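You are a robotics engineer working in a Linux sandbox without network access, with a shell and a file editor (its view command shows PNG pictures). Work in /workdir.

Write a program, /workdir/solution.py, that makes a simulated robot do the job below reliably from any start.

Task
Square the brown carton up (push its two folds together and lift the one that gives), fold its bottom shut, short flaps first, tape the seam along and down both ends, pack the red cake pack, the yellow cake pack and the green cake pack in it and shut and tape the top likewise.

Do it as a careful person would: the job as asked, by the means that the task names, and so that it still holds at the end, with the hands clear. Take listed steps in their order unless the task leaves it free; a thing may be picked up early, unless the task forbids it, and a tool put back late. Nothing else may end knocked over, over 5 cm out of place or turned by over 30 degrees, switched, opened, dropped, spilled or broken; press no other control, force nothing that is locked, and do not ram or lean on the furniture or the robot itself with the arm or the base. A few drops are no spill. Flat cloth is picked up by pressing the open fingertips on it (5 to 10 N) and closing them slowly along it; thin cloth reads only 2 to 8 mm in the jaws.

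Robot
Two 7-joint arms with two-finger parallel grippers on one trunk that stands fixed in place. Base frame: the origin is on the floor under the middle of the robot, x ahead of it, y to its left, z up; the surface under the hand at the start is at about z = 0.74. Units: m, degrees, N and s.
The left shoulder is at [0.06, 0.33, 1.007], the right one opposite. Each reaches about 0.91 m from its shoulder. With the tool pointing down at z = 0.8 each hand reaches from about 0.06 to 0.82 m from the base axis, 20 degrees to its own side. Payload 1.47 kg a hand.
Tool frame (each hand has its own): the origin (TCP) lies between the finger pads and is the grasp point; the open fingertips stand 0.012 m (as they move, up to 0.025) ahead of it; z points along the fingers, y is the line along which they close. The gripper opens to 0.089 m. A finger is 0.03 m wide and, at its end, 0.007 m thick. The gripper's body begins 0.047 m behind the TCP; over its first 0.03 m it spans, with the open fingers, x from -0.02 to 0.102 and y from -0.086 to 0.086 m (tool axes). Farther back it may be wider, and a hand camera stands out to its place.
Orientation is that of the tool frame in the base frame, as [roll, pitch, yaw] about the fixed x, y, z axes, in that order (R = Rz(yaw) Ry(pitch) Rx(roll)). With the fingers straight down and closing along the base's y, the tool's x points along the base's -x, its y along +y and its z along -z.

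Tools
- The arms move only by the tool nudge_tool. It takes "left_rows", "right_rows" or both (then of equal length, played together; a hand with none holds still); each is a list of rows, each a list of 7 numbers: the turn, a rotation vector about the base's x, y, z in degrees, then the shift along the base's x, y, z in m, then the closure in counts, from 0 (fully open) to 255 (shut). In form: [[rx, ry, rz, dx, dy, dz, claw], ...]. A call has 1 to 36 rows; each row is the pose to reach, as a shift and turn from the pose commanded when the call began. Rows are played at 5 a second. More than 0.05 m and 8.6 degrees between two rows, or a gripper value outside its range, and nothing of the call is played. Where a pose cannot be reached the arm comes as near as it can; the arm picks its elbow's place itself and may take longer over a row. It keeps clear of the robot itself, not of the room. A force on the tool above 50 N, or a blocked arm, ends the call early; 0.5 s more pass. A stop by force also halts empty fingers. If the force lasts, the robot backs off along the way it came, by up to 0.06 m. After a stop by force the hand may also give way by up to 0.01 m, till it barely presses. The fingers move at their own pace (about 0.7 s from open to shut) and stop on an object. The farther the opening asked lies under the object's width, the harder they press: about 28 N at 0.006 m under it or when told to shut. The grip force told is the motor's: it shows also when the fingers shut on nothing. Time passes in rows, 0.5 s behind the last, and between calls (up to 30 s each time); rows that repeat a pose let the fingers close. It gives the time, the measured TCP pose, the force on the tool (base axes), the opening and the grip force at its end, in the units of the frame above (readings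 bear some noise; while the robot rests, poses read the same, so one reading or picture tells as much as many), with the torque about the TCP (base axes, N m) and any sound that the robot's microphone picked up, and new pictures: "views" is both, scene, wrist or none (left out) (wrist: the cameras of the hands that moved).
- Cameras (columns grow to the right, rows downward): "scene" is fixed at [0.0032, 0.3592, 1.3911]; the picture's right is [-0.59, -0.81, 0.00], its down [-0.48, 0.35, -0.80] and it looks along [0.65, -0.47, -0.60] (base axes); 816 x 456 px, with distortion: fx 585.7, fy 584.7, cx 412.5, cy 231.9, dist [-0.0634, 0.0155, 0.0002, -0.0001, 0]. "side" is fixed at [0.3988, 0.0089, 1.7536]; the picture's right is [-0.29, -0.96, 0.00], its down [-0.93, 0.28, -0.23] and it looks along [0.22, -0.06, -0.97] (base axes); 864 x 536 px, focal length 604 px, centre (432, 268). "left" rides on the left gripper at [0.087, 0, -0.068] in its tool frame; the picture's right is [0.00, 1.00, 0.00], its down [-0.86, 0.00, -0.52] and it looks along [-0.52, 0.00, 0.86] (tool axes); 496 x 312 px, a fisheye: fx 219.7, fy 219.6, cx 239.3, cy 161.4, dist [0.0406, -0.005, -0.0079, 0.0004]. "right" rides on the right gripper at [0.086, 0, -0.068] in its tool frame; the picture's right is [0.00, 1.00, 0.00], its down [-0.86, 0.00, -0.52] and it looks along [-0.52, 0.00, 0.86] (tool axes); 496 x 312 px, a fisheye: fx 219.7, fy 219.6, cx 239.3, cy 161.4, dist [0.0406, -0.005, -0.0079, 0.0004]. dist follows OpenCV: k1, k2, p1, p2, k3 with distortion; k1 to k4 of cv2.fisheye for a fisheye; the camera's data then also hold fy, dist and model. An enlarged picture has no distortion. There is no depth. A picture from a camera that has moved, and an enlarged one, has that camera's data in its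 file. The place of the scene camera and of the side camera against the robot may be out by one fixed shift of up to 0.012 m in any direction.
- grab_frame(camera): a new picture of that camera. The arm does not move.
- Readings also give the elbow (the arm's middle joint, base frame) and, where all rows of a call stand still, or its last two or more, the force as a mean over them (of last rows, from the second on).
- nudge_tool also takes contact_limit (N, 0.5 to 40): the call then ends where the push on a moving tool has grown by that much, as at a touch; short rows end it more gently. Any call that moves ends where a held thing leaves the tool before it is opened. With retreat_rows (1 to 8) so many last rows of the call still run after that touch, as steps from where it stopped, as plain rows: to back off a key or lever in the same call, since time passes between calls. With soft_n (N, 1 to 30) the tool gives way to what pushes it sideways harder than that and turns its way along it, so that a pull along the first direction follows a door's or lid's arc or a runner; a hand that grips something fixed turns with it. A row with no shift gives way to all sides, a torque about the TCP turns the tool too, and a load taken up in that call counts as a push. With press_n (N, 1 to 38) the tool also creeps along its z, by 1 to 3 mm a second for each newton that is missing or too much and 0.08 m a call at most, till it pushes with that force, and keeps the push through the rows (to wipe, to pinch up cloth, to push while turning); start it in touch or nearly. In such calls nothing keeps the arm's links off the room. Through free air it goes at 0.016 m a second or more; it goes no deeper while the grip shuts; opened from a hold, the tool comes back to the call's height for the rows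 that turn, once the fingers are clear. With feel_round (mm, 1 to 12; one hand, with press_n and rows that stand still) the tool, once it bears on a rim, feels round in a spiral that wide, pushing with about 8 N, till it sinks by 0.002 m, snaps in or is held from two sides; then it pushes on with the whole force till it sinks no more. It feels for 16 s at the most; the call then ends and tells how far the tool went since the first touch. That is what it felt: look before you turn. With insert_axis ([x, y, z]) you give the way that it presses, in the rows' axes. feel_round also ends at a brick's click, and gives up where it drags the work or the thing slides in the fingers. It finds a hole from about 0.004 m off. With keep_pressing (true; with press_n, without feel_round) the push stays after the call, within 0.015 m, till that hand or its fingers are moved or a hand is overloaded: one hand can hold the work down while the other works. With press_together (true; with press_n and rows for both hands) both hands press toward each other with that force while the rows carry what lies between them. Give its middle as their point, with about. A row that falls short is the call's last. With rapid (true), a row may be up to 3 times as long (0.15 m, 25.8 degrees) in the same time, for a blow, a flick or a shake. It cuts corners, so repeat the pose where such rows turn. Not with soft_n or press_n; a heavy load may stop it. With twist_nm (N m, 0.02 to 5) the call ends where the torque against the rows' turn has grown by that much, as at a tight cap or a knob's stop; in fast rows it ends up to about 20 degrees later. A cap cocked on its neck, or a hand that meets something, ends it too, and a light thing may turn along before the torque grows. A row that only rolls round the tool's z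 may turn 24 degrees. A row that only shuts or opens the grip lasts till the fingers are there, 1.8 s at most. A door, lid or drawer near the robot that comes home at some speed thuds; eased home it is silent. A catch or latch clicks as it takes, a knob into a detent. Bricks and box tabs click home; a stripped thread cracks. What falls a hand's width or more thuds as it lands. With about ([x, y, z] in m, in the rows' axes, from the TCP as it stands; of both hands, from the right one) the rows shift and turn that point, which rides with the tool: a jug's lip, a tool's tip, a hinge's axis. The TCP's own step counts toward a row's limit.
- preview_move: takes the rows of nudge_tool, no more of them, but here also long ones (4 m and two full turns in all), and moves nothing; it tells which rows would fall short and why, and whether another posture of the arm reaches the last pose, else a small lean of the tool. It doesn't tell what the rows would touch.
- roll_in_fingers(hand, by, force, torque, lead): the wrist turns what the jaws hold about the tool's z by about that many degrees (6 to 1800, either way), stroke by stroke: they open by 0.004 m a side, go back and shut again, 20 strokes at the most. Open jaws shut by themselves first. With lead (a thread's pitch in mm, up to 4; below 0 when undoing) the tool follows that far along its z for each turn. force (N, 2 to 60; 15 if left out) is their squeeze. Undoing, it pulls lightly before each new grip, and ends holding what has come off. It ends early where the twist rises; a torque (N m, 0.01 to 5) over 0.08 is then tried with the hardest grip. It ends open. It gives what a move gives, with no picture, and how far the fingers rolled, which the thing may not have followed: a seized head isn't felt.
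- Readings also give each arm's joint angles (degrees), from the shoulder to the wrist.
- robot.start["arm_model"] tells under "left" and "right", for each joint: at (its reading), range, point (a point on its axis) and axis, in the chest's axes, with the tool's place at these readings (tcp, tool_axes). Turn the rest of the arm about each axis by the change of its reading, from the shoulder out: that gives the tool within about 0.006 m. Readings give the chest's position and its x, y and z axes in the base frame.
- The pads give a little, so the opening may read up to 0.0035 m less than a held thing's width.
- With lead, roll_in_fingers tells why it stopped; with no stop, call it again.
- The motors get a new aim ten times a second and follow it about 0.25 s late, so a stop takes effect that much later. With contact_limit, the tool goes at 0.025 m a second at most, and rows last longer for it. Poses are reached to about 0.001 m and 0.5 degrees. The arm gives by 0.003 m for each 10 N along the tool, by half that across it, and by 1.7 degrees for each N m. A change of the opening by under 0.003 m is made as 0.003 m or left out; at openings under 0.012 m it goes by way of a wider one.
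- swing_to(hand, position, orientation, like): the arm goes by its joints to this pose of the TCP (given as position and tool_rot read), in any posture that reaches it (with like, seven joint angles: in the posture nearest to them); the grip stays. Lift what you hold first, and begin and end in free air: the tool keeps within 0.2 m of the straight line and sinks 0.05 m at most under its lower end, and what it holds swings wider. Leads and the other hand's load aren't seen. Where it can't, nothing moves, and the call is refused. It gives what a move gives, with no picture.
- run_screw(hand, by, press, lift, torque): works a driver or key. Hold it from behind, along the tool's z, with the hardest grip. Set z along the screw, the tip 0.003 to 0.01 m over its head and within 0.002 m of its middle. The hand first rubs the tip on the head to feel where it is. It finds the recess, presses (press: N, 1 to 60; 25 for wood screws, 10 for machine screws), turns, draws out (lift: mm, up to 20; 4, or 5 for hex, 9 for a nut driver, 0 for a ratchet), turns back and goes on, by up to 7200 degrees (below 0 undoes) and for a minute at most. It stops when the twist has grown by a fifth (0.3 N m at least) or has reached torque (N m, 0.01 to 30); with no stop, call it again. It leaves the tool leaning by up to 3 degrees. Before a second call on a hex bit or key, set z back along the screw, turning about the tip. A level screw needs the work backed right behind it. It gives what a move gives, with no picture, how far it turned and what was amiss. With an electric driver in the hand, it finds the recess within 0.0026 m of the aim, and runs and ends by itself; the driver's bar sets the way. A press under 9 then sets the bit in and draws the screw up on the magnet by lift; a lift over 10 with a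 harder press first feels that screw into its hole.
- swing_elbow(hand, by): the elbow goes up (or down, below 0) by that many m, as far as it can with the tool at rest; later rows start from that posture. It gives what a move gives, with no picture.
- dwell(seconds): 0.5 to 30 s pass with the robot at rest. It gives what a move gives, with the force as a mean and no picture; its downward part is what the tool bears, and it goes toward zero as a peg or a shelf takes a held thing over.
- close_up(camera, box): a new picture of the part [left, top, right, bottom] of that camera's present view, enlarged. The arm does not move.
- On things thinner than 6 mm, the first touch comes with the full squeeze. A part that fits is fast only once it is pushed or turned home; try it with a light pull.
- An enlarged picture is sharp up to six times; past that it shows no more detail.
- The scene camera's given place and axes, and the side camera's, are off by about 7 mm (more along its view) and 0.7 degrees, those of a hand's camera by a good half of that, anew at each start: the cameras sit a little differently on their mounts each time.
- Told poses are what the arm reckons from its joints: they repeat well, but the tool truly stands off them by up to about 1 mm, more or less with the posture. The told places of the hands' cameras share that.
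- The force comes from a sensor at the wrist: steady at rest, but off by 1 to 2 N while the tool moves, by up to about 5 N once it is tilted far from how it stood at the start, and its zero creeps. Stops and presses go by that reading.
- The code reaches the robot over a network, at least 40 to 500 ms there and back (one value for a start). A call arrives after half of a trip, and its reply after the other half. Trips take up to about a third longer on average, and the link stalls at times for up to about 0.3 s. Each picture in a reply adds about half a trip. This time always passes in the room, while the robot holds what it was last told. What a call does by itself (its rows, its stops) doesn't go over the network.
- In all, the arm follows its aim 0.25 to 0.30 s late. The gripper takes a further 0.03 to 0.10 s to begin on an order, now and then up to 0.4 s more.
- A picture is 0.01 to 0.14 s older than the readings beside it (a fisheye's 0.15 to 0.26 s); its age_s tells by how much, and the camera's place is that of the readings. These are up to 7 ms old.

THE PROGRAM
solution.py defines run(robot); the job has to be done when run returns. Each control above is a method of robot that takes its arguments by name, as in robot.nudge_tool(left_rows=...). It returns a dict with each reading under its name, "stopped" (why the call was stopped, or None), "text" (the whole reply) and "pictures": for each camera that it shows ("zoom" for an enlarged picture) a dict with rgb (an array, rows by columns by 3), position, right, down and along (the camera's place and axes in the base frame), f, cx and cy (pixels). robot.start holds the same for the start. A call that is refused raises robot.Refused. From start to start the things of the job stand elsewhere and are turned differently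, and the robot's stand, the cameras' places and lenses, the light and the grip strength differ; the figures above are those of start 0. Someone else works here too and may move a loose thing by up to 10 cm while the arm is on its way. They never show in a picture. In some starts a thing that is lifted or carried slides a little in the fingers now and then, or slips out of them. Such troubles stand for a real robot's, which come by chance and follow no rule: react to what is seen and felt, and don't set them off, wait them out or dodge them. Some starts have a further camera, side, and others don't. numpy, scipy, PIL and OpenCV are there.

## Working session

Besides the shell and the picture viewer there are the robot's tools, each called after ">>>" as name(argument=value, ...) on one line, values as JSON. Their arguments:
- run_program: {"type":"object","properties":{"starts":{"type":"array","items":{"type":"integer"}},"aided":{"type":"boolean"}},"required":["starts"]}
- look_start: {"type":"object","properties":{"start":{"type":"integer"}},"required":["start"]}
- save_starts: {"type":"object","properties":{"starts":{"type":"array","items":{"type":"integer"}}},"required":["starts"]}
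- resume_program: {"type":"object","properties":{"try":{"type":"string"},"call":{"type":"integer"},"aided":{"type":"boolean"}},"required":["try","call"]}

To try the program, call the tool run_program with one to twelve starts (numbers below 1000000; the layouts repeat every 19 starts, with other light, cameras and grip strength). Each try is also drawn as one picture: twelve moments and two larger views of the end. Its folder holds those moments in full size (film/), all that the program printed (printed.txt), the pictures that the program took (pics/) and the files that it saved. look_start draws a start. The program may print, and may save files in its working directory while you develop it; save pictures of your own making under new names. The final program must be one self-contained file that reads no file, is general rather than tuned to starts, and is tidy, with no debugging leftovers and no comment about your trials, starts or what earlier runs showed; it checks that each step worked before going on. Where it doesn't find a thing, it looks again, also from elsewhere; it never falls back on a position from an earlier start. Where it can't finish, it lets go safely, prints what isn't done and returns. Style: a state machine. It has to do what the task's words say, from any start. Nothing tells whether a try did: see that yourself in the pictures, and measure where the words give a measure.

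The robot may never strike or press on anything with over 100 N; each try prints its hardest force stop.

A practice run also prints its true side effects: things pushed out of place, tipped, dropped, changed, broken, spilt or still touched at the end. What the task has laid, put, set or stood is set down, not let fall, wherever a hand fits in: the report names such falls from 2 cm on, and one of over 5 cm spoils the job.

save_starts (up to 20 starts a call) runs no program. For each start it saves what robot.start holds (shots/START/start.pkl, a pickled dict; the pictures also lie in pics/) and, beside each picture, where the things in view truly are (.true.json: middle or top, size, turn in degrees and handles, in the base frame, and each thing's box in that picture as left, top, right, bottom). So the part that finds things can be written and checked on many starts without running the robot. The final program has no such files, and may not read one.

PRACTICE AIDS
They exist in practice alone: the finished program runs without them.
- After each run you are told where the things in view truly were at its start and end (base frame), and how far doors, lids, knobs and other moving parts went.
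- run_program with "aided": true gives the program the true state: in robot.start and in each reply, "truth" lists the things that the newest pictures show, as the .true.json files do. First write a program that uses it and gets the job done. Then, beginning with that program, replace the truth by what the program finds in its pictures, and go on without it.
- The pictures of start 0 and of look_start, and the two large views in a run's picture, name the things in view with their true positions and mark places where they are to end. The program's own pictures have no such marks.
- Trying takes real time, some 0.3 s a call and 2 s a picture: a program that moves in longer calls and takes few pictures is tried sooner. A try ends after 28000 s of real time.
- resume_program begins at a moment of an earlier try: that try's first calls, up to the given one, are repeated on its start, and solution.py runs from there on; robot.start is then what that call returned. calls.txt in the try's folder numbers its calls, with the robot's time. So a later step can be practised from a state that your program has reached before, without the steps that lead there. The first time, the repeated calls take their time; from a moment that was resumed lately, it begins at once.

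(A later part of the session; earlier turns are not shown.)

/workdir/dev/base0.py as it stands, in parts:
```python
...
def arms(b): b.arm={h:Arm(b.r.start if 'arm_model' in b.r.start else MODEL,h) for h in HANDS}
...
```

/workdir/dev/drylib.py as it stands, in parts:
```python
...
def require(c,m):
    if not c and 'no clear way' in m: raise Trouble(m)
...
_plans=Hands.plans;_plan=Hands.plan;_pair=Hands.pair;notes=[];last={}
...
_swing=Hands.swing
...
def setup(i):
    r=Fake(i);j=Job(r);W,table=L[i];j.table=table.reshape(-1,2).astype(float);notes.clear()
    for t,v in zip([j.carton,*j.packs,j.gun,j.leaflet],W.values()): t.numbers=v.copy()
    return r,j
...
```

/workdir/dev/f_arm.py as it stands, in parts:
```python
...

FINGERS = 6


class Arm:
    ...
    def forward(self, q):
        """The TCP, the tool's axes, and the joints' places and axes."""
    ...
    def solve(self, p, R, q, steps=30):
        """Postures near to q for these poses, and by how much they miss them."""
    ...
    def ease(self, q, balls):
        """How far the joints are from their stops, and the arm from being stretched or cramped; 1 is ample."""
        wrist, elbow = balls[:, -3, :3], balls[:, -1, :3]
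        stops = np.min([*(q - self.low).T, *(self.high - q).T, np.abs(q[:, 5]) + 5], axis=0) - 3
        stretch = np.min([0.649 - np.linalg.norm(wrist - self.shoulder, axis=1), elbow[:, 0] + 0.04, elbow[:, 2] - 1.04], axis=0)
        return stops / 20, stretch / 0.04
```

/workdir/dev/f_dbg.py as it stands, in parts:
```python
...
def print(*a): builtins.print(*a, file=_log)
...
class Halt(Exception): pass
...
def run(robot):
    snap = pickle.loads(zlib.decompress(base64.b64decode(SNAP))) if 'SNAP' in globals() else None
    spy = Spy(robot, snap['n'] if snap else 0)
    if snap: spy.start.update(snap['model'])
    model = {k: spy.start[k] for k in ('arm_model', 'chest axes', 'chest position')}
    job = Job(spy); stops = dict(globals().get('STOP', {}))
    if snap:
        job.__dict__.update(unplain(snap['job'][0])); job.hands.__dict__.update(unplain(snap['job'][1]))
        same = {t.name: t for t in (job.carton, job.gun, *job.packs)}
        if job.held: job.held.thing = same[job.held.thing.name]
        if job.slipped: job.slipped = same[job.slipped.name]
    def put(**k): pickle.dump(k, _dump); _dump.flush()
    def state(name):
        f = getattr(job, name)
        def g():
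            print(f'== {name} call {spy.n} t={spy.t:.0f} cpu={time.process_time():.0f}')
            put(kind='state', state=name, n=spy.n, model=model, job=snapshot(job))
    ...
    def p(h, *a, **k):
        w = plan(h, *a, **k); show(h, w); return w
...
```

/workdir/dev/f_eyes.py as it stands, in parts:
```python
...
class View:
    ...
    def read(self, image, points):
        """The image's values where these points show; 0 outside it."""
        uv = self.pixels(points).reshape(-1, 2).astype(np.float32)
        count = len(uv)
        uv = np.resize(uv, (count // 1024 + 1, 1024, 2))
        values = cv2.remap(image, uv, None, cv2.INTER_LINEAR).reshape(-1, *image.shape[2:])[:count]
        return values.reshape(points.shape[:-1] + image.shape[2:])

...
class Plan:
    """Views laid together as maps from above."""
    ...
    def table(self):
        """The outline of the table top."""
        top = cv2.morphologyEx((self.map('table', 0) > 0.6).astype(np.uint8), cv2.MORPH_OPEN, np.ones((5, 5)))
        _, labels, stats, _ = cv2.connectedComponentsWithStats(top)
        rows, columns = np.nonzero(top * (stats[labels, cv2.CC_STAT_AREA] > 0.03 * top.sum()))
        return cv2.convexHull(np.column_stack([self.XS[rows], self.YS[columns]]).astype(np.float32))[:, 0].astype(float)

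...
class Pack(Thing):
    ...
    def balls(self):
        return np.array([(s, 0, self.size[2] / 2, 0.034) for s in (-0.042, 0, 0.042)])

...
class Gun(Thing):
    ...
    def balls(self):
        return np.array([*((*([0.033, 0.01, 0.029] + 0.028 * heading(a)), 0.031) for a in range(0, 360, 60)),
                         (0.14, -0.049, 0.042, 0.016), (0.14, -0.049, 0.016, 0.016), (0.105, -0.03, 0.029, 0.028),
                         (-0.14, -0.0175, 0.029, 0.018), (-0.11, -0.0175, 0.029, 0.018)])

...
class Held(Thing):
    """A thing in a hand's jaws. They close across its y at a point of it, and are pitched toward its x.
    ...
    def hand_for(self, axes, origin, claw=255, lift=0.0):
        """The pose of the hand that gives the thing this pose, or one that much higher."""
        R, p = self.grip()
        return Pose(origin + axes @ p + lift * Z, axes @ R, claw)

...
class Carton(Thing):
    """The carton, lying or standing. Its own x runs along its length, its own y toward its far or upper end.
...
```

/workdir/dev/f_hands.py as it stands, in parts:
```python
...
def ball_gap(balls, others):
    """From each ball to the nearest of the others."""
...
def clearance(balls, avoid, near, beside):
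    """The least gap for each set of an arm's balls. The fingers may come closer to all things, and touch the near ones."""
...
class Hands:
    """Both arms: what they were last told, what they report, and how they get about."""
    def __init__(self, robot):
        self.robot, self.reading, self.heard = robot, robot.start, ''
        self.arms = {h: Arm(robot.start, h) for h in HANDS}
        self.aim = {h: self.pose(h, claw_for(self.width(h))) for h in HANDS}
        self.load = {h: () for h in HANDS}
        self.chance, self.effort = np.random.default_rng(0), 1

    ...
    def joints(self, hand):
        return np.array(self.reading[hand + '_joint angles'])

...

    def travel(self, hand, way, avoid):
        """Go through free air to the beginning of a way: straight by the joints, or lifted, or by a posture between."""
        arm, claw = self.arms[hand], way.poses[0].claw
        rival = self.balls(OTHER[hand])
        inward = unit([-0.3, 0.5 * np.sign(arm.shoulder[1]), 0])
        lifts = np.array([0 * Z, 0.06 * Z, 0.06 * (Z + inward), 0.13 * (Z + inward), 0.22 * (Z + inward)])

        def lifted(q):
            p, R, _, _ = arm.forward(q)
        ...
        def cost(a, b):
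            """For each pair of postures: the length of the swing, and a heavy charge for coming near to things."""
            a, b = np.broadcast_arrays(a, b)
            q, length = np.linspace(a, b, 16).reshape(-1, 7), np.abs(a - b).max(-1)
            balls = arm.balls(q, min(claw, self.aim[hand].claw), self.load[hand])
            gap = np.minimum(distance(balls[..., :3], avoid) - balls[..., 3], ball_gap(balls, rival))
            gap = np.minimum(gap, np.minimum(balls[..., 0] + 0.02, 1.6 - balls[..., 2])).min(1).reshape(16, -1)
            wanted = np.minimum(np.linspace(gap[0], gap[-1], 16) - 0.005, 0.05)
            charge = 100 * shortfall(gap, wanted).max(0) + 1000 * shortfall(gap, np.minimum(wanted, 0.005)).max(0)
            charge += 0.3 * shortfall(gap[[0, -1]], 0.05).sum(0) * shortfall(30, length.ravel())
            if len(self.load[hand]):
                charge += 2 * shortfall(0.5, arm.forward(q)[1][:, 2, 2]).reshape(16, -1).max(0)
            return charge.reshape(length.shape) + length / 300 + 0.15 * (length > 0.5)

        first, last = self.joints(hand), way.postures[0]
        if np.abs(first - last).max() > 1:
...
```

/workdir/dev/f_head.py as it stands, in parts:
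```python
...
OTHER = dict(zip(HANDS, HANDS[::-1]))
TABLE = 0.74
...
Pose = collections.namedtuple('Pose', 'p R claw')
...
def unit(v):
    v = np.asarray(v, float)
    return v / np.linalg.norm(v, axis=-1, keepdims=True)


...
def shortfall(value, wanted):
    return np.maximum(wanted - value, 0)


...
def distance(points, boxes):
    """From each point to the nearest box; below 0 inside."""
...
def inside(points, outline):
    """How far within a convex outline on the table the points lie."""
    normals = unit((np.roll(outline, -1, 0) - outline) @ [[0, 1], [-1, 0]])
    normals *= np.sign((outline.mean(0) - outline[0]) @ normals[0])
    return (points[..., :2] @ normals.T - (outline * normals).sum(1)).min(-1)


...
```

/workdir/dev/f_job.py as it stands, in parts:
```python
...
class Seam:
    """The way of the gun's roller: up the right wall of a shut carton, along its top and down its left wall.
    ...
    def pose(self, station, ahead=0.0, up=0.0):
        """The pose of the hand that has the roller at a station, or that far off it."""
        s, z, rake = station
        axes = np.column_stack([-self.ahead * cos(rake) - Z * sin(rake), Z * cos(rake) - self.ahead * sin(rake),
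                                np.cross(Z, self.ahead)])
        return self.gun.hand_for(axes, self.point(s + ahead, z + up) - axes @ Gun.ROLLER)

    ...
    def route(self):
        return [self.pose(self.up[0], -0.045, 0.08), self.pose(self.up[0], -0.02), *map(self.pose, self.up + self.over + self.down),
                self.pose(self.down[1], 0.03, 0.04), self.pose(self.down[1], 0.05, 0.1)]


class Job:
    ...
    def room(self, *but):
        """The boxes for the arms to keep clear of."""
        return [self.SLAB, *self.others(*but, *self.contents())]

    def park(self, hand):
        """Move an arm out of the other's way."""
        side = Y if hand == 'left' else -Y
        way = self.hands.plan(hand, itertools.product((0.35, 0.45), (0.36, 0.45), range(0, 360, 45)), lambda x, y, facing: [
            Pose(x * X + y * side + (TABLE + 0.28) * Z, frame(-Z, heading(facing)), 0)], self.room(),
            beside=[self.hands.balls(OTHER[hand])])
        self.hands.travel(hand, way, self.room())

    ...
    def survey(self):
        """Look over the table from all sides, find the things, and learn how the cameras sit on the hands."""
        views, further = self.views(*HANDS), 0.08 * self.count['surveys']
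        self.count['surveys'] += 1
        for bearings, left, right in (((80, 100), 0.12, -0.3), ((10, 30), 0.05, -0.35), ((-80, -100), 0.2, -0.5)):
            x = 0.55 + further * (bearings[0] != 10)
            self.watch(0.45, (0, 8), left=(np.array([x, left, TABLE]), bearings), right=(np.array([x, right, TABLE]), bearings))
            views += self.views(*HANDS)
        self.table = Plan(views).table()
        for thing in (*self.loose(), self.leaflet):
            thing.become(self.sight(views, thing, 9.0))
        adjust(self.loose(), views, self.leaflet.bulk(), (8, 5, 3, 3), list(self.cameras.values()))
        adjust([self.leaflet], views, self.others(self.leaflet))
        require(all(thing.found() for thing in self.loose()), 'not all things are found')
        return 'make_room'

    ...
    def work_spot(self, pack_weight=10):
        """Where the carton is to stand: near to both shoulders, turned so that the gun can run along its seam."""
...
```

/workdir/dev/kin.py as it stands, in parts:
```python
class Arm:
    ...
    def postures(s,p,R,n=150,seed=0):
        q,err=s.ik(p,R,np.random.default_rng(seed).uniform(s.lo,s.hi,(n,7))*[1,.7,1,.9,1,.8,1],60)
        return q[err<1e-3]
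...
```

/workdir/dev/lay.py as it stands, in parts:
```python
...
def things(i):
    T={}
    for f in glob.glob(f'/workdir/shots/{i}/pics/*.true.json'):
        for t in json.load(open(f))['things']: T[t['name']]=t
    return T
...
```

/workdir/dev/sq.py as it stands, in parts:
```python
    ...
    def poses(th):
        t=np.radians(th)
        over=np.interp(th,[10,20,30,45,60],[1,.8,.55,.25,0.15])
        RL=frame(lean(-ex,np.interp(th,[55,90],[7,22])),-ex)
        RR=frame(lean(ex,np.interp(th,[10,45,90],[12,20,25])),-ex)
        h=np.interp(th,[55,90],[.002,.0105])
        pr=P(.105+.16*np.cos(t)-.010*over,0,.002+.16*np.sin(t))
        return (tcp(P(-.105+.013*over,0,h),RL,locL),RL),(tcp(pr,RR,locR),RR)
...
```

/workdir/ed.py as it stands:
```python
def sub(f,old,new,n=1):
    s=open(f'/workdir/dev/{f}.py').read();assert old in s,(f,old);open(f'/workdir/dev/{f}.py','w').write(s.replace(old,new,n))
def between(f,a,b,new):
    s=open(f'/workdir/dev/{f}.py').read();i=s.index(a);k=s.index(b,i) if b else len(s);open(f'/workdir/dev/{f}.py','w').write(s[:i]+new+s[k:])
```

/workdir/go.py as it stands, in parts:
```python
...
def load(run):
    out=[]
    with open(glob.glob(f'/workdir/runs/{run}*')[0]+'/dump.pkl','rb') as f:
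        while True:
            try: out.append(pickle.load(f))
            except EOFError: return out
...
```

```bash
cd /workdir && cat > dev/g1.py <<'E'
exec(open('/workdir/dev/drylib.py').read())
def arc(a,b,balls,other,n=10):
    v=Rotation.from_matrix(b.R@a.R.T).as_rotvec()
    if other: v=v-2*np.pi*unit(v)
    out=[]
    for f in np.linspace(0,1,n+1):
        R=Rotation.from_rotvec(f*v).as_matrix()@a.R;p=a.p+f*(b.p-a.p)
        p[2]=max(p[2],TABLE+.03-((balls[:,:3]@R.T)[:,2]-balls[:,3]).min())
        out.append(Pose(p,R,255))
    return out,np.degrees(np.linalg.norm(v))
for i in range(19):
  r,j=setup(i);H=j.hands;A=H.arms['right']
  for up in (False,):
    j.carton=Carton(True,up,*j.work_spot(),90,(87,87,50,50));held=Held(j.gun,'right',[-0.075,-0.0175,0.03],48);j.held=held;H.load['right']=held.balls()
    w=_plans(H,'right',[(88,)],lambda rake:Seam(j.carton,held,rake).route(),j.room(j.carton),seeds=80)[0]
    print(i,up,'gun',j.gun.numbers,w.postures[0].round(0))
    for other in (0,):
        P,ang=arc(w.poses[0],held.hand_for(*j.gun.pose(),255,.04),held.balls(),other)
        for other in (0,1):
            P,ang=arc(w.poses[0],held.hand_for(*j.gun.pose(),255,.04),held.balls(),other)
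            q=w.postures[0];M=[]
            for x in P:
                q,e=A.solve(x.p,x.R,q,12);B=A.balls(q,255,held.balls());M.append([clearance(B,j.room(),(),())[0]/.03,*(m[0] for m in A.ease(q,B)),1.5-e[0]/.001])
            M=np.array(M)
            if M[:,3].min()>0: print('      %.0f'%ang,M[:-1].min(0),M[-1],q[0].round(0))
    j.held=None
E
python3 dev/g1.py | cut -c1-170 | head -50
```

```text
0 False gun [ 0.69 -0.5  -0.07] [  84.  -65.  -50.  125.  -65.   67. -154.]
      194 [-0.32  0.92 -0.81  1.4 ] [ 1.27  0.87 -1.75  1.48] [  77.  -96. -100.  126. -126.   43.   36.]
1 False gun [ 0.64 -0.57 20.45] [  85.  -65.  -50.  125.  -66.   67. -152.]
      180 [0.47 0.98 0.32 1.48] [ 1.27  1.35 -0.02  1.48] [  72.  -81. -107.  117.  -66.   25.  -30.]
2 False gun [  0.6   -0.46 -18.46] [  83.  -68.  -47.  128.  -66.   69. -151.]
      207 [-0.46  0.51 -2.63  1.35] [ 1.27  0.16 -3.56  1.44] [  65. -110. -102.  154. -150.   75.   58.]
3 False gun [ 0.65 -0.58 -0.49] [  83.  -68.  -47.  128.  -66.   69. -151.]
      194 [ 0.41  0.93 -1.55  1.44] [ 1.27  0.66 -2.28  1.47] [  67. -100.  -99.  123. -116.   42.   18.]
4 False gun [ 0.76 -0.5  20.54] [  88.  -56.  -58.  117.  -63.   60. -156.]
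      180 [0.01 0.71 1.89 1.49] [1.27 0.55 1.42 1.48] [ 102.  -67. -121.  105.  -48.    9.  -28.]
5 False gun [ 0.47 -0.51 14.02] [  83.  -68.  -47.  128.  -66.   69. -151.]
      184 [-0.56  1.04 -3.03  1.45] [ 1.27  1.22 -3.17  1.46] [  31.  -89. -108.  152.  -91.   34.  -19.]
6 False gun [  0.61  -0.46 -23.14] [ -98.   46.  120.  117.  -52.   50. -162.]
      210 [-0.52  0.14  1.74  1.32] [1.27 0.   5.37 1.5 ] [-172.  -24.  165.  154.   13.  -43.    7.]
7 False gun [  0.61  -0.49 -16.16] [  87.  -59.  -56.  119.  -63.   61. -157.]
      205 [-0.47  0.77 -1.24  1.31] [ 1.27  0.7  -2.21  1.45] [  64.  -99. -101.  148. -143.   63.   58.]
8 False gun [  0.63  -0.62 -26.44] [  87.  -73.  -53.  117.  -70.   73. -163.]
      212 [-0.14  0.   -3.78  1.32] [ 1.27  0.   -3.8   1.42] [  64. -113.  -95.  135. -144.   68.   47.]
9 False gun [  0.69  -0.51 -16.97] [  85.  -65.  -50.  125.  -66.   67. -152.]
      206 [-0.12  0.6  -2.3   1.34] [ 1.27  0.23 -3.23  1.45] [  79. -108.  -95.  132. -144.   67.   53.]
10 False gun [ 0.59 -0.49  9.44] [  80.  -71.  -47.  127.  -65.   70. -157.]
      187 [-0.52  0.77 -0.51  1.46] [ 1.27  1.09 -1.3   1.48] [  59.  -91. -104.  138. -113.   34.   15.]
11 False gun [ 0.63 -0.6  18.39] [  77.  -70.  -51.  122.  -63.   68. -166.]
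      181 [-0.2   0.3   0.53  1.49] [1.27 1.26 0.29 1.49] [  72.  -78. -109.  116.  -60.   23.  -34.]
12 False gun [ 0.53 -0.59 -0.13] [  81.  -66.  -52.  122.  -64.   66. -160.]
      194 [-0.34  0.61 -1.84  1.44] [ 1.27  1.22 -1.96  1.48] [  43.  -89. -106.  141. -109.   31.    9.]
13 False gun [ 0.68 -0.57  0.92] [  90.  -70.  -55.  115.  -71.   71. -161.]
      193 [-0.35  0.54 -1.89  1.46] [ 1.27  0.52 -2.57  1.48] [  71. -103.  -97.  120. -117.   44.   17.]
14 False gun [ 0.67 -0.46 21.12] [  94.  -48.  -67.  109.  -58.   53. -161.]
      179 [-0.42  0.15  3.09  1.47] [1.27 0.34 3.05 1.45] [  94.  -53. -122.  130.  -29.   -5.  -42.]
15 False gun [ 0.66 -0.56 -1.4 ] [  86.  -74.  -53.  117.  -70.   73. -164.]
      195 [-0.53  0.39 -2.52  1.45] [ 1.27  0.24 -3.23  1.49] [  68. -108.  -96.  125. -122.   50.   19.]
16 False gun [  0.58  -0.48 -14.1 ] [  85.  -65.  -50.  125.  -66.   67. -152.]
      204 [-0.47  0.68 -2.21  1.33] [ 1.27  0.36 -3.12  1.46] [  56. -106. -103.  153. -144.   64.   49.]
17 False gun [ 0.52 -0.44 18.9 ] [  83.  -69.  -47.  128.  -66.   70. -152.]
      181 [-0.58  0.98 -1.38  1.47] [ 1.27  1.44 -1.53  1.47] [  48.  -84. -108.  149. -100.   28.   -4.]
18 False gun [ 0.68 -0.54  0.85] [  95.  -67.  -62.  105.  -70.   68. -168.]
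      194 [-0.56  0.22 -0.88  1.44] [ 1.27  0.92 -1.65  1.49] [  74.  -95. -100.  122. -118.   38.   26.]
```

```bash
cd /workdir && python3 - <<'E'
from ed import *
between('f_hands',"    def travel(self",None,'''    def toll(self, hand, a, b, avoid, claw=0):
        """For each pair of postures: the length of the swing between them, and a heavy charge for coming near to things.

        A load is to be kept low and well over the table."""
        arm, load = self.arms[hand], self.load[hand]
        a, b = np.broadcast_arrays(a, b)
        q, length = np.linspace(a, b, 16).reshape(-1, 7), np.abs(a - b).max(-1).ravel()
        balls = arm.balls(q, min(claw, self.aim[hand].claw), load)
        gap = np.minimum(distance(balls[..., :3], avoid) - balls[..., 3], ball_gap(balls, self.balls(OTHER[hand])))
        gap = np.minimum(gap, np.minimum(balls[..., 0] + 0.02, 1.6 - balls[..., 2])).min(1).reshape(16, -1)
        wanted = np.minimum(np.linspace(gap[0], gap[-1], 16) - 0.005, 0.03 if len(load) else 0.05)
        charge = 100 * shortfall(gap, wanted).max(0) + 1000 * shortfall(gap, np.minimum(wanted, 0.005)).max(0)
        charge += 0.3 * shortfall(gap[[0, -1]], 0.05).sum(0) * shortfall(30, length)
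        if len(load):
            centre = balls[:, -LINKS - len(load):-LINKS, :3].mean(1)
            risk = 6 * (centre[:, 2] - TABLE) + 30 * shortfall(inside(centre, self.table), 0.12)
            charge += risk.reshape(16, -1).mean(0) * length / 300
            charge += 2 * shortfall(0.5, arm.forward(q)[1][:, 2, 2]).reshape(16, -1).max(0)
        return (charge + length / 300 + 0.15 * (length > 0.5)).reshape(a.shape[:-1])

    def handiest(self, hand, ways, posture, avoid, at=0):
        """Of these ways, the one that is good in itself and has its pose of that number a short swing from a posture."""
        require(ways, f'the {hand} arm has no clear way for the next move')
        tolls = self.toll(hand, posture, np.array([way.postures[at] for way in ways]), avoid, 255)
        return ways[np.argmax([way.score for way in ways] - np.minimum(tolls, 3 + tolls / 20))]

    def travel(self, hand, way, avoid):
        """Go through free air to the beginning of a way: straight by the joints, or lifted, or by a posture between."""
        arm, claw = self.arms[hand], way.poses[0].claw
        inward = unit([-0.3, 0.5 * np.sign(arm.shoulder[1]), 0])
        lifts = np.array([0 * Z, 0.06 * Z, 0.13 * Z, 0.06 * (Z + inward), 0.13 * (Z + inward), 0.22 * (Z + inward)])

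        def lifted(q):
            p, R, _, _ = arm.forward(q)
            found, error = arm.solve(p + lifts, R, np.tile(q, (len(lifts), 1)))
            return found[error < 0.001]

        def cost(a, b):
            return self.toll(hand, a, b, avoid, claw)

'''+open('dev/f_hands.py').read().split("            return charge.reshape(length.shape) + length / 300 + 0.15 * (length > 0.5)\n\n")[1])
sub('f_arm',"FINGERS = 6\n","FINGERS, LINKS = 6, 7\n")
sub('f_hands',"self.chance, self.effort = np.random.default_rng(0), 1","self.chance, self.effort, self.table = np.random.default_rng(0), 1, None")
sub('f_job',"self.table = Plan(views).table()","self.table = self.hands.table = Plan(views).table()")
sub('f_dbg',"        same = {","        job.hands.table = job.table\n        same = {")
sub('drylib',"notes.clear()","notes.clear();j.hands.table=j.table")
E
cat > dev/g1.py <<'E'
exec(open('/workdir/dev/drylib.py').read())
def stats(H,Q,room):
    A=H.arms['right'];q=np.vstack([np.linspace(a,b,30) for a,b in zip(Q,Q[1:])]);B=A.balls(q,255,H.load['right']);c=B[:,-7-len(H.load['right']):-7,:3].mean(1)
    return 'n%d len %3.0f h %.2f/%.2f in %.2f gap %.3f'%(len(Q)-1,np.abs(np.diff(Q,axis=0)).max(1).sum(),c[:,2].mean()-TABLE,c[:,2].max()-TABLE,inside(c,H.table).min(),(distance(B[...,:3],room)-B[...,3]).min())
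def rec(s,h,q,*a): Q.append(q);_swing(s,h,q,*a)
Hands.swing=rec
for i in range(19):
  r,j=setup(i);H=j.hands;A=H.arms['right'];Q=[];j.park('left')
  for up in (False,):
    j.carton=Carton(True,up,*j.work_spot(),90,(87,87,50,50));held=Held(j.gun,'right',[-0.075,-0.0175,0.03],48);H.load['right']=()
    w=_plans(H,'right',[(88,)],lambda rake:[Seam(j.carton,held,rake).pose(Seam(j.carton,held,rake).up[0],-.05,.02),*Seam(j.carton,held,rake).route()[1:]],j.room(j.carton),seeds=80)[0]
    P=_plans(H,'right',[()],lambda:[held.hand_for(*j.gun.pose(),60,z) for z in (.1,.055,0)],j.room(j.gun),like=w.postures[0],seeds=80)
    j.held=held;H.load['right']=held.balls()
    p=H.handiest('right',P,w.postures[0],j.room())
    _swing(H,'right',p.postures[0]);Q=[p.postures[0]];H.travel('right',w,j.room());s1=stats(H,Q,j.room())
    _swing(H,'right',w.postures[-1]);j.carton.numbers[4:]=90
    P=_plans(H,'right',[()],lambda:[held.hand_for(*j.gun.pose(),255,z) for z in (.1,.06)],j.room(),seeds=80)
    b=H.handiest('right',P,H.joints('right'),j.room());Q=[H.joints('right')];H.travel('right',b,j.room())
    print(i,j.gun.numbers,p.postures[0].round(0),p.margins.min().round(1),'|',s1,'|',stats(H,Q,j.room()))
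    j.held=None
E
python3 dev/g1.py | sed 's/  */ /g' | cut -c1-190
```

```text
0 [ 0.69 -0.5 -0.07] [ 6. 34. -47. 124. -67. -46. 54.] 1.0 | n2 len 213 h 0.20/0.26 in 0.08 gap 0.042 | n1 len 105 h 0.28/0.33 in 0.04 gap 0.055
1 [ 0.64 -0.57 20.45] [ -35. 45. -22. 91. -101. -60. 58.] 1.0 | n2 len 220 h 0.26/0.37 in 0.17 gap 0.048 | n2 len 124 h 0.33/0.42 in 0.04 gap 0.030
2 [ 0.6 -0.46 -18.46] [101. -36. -99. 153. 49. -51. -54.] 1.0 | n3 len 144 h 0.33/0.45 in 0.20 gap 0.030 | n1 len 139 h 0.30/0.37 in 0.07 gap 0.027
3 [ 0.65 -0.58 -0.49] [-17. 34. -35. 116. -78. -48. 53.] 1.0 | n2 len 235 h 0.33/0.43 in 0.20 gap 0.048 | n2 len 129 h 0.30/0.36 in 0.07 gap 0.041
4 [ 0.76 -0.5 20.54] [ -33. 31. 12. 104. 72. 28. -107.] 1.0 | n2 len 143 h 0.24/0.28 in 0.09 gap 0.048 | n1 len 100 h 0.36/0.45 in 0.04 gap 0.066
5 [ 0.47 -0.51 14.02] [ -2. -13. -43. 154. 76. 33. -127.] 1.0 | n2 len 151 h 0.21/0.25 in 0.08 gap 0.048 | n3 len 213 h 0.22/0.34 in 0.11 gap 0.034
6 [ 0.61 -0.46 -23.14] [-123. -12. 111. 134. -172. 5. -172.] 0.0 | n1 len 115 h 0.25/0.29 in 0.18 gap 0.048 | n2 len 142 h 0.35/0.47 in 0.05 gap 0.036
7 [ 0.61 -0.49 -16.16] [ 94. -41. -97. 150. 47. -47. -64.] 1.0 | n3 len 142 h 0.29/0.38 in 0.17 gap 0.029 | n1 len 128 h 0.31/0.39 in 0.04 gap 0.066
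8 [ 0.63 -0.62 -26.44] [ 17. 33. -62. 135. -50. -39. 57.] 1.0 | n3 len 230 h 0.24/0.31 in 0.09 gap 0.048 | n1 len 225 h 0.31/0.36 in 0.07 gap 0.025
9 [ 0.69 -0.51 -16.97] [ 86. -54. -102. 128. -124. 35. 82.] 1.0 | n2 len 233 h 0.18/0.25 in 0.18 gap 0.028 | n2 len 135 h 0.32/0.39 in 0.01 gap 0.056
10 [ 0.59 -0.49 9.44] [-16. 23. -34. 135. -79. -50. 38.] 1.0 | n3 len 205 h 0.30/0.45 in 0.11 gap 0.048 | n2 len 206 h 0.28/0.33 in 0.07 gap 0.060
11 [ 0.63 -0.6 18.39] [ 103. -27. -139. 117. 57. 29. -110.] 1.0 | n3 len 143 h 0.32/0.46 in 0.23 gap 0.029 | n2 len 120 h 0.29/0.36 in 0.10 gap 0.049
12 [ 0.53 -0.59 -0.13] [ -2. 1. -39. 143. 96. 30. -127.] 1.0 | n2 len 166 h 0.24/0.32 in 0.22 gap 0.048 | n3 len 254 h 0.26/0.34 in 0.10 gap 0.056
13 [ 0.68 -0.57 0.92] [-38. 31. -8. 113. -85. -35. 53.] 1.0 | n3 len 228 h 0.26/0.32 in 0.17 gap 0.048 | n1 len 104 h 0.27/0.33 in 0.05 gap 0.028
14 [ 0.67 -0.46 21.12] [ -44. 17. 22. 124. 82. 26. -119.] 1.0 | n2 len 155 h 0.30/0.44 in 0.18 gap 0.048 | n2 len 232 h 0.20/0.33 in 0.05 gap 0.023
15 [ 0.66 -0.56 -1.4 ] [-15. 32. -33. 119. -75. -44. 52.] 1.0 | n3 len 227 h 0.25/0.31 in 0.20 gap 0.048 | n2 len 112 h 0.31/0.39 in 0.07 gap 0.028
16 [ 0.58 -0.48 -14.1 ] [ 86. -42. -92. 155. 46. -46. -66.] 1.0 | n3 len 147 h 0.28/0.34 in 0.15 gap 0.045 | n2 len 139 h 0.32/0.39 in 0.05 gap 0.056
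17 [ 0.52 -0.44 18.9 ] [ 67. -35. -114. 136. -133. -19. 62.] 0.3 | n2 len 214 h 0.20/0.28 in 0.25 gap 0.034 | n2 len 198 h 0.24/0.33 in 0.12 gap 0.030
18 [ 0.68 -0.54 0.85] [-13. 34. -34. 116. -76. -45. 54.] 1.0 | n2 len 221 h 0.25/0.29 in 0.17 gap 0.048 | n2 len 197 h 0.31/0.43 in 0.05 gap 0.061
```

```bash
cd /workdir && wc -l dev/f_*.py
```

```text
    91 dev/f_arm.py
   122 dev/f_dbg.py
   473 dev/f_eyes.py
   268 dev/f_hands.py
   139 dev/f_head.py
   898 dev/f_job.py
  1991 total
```

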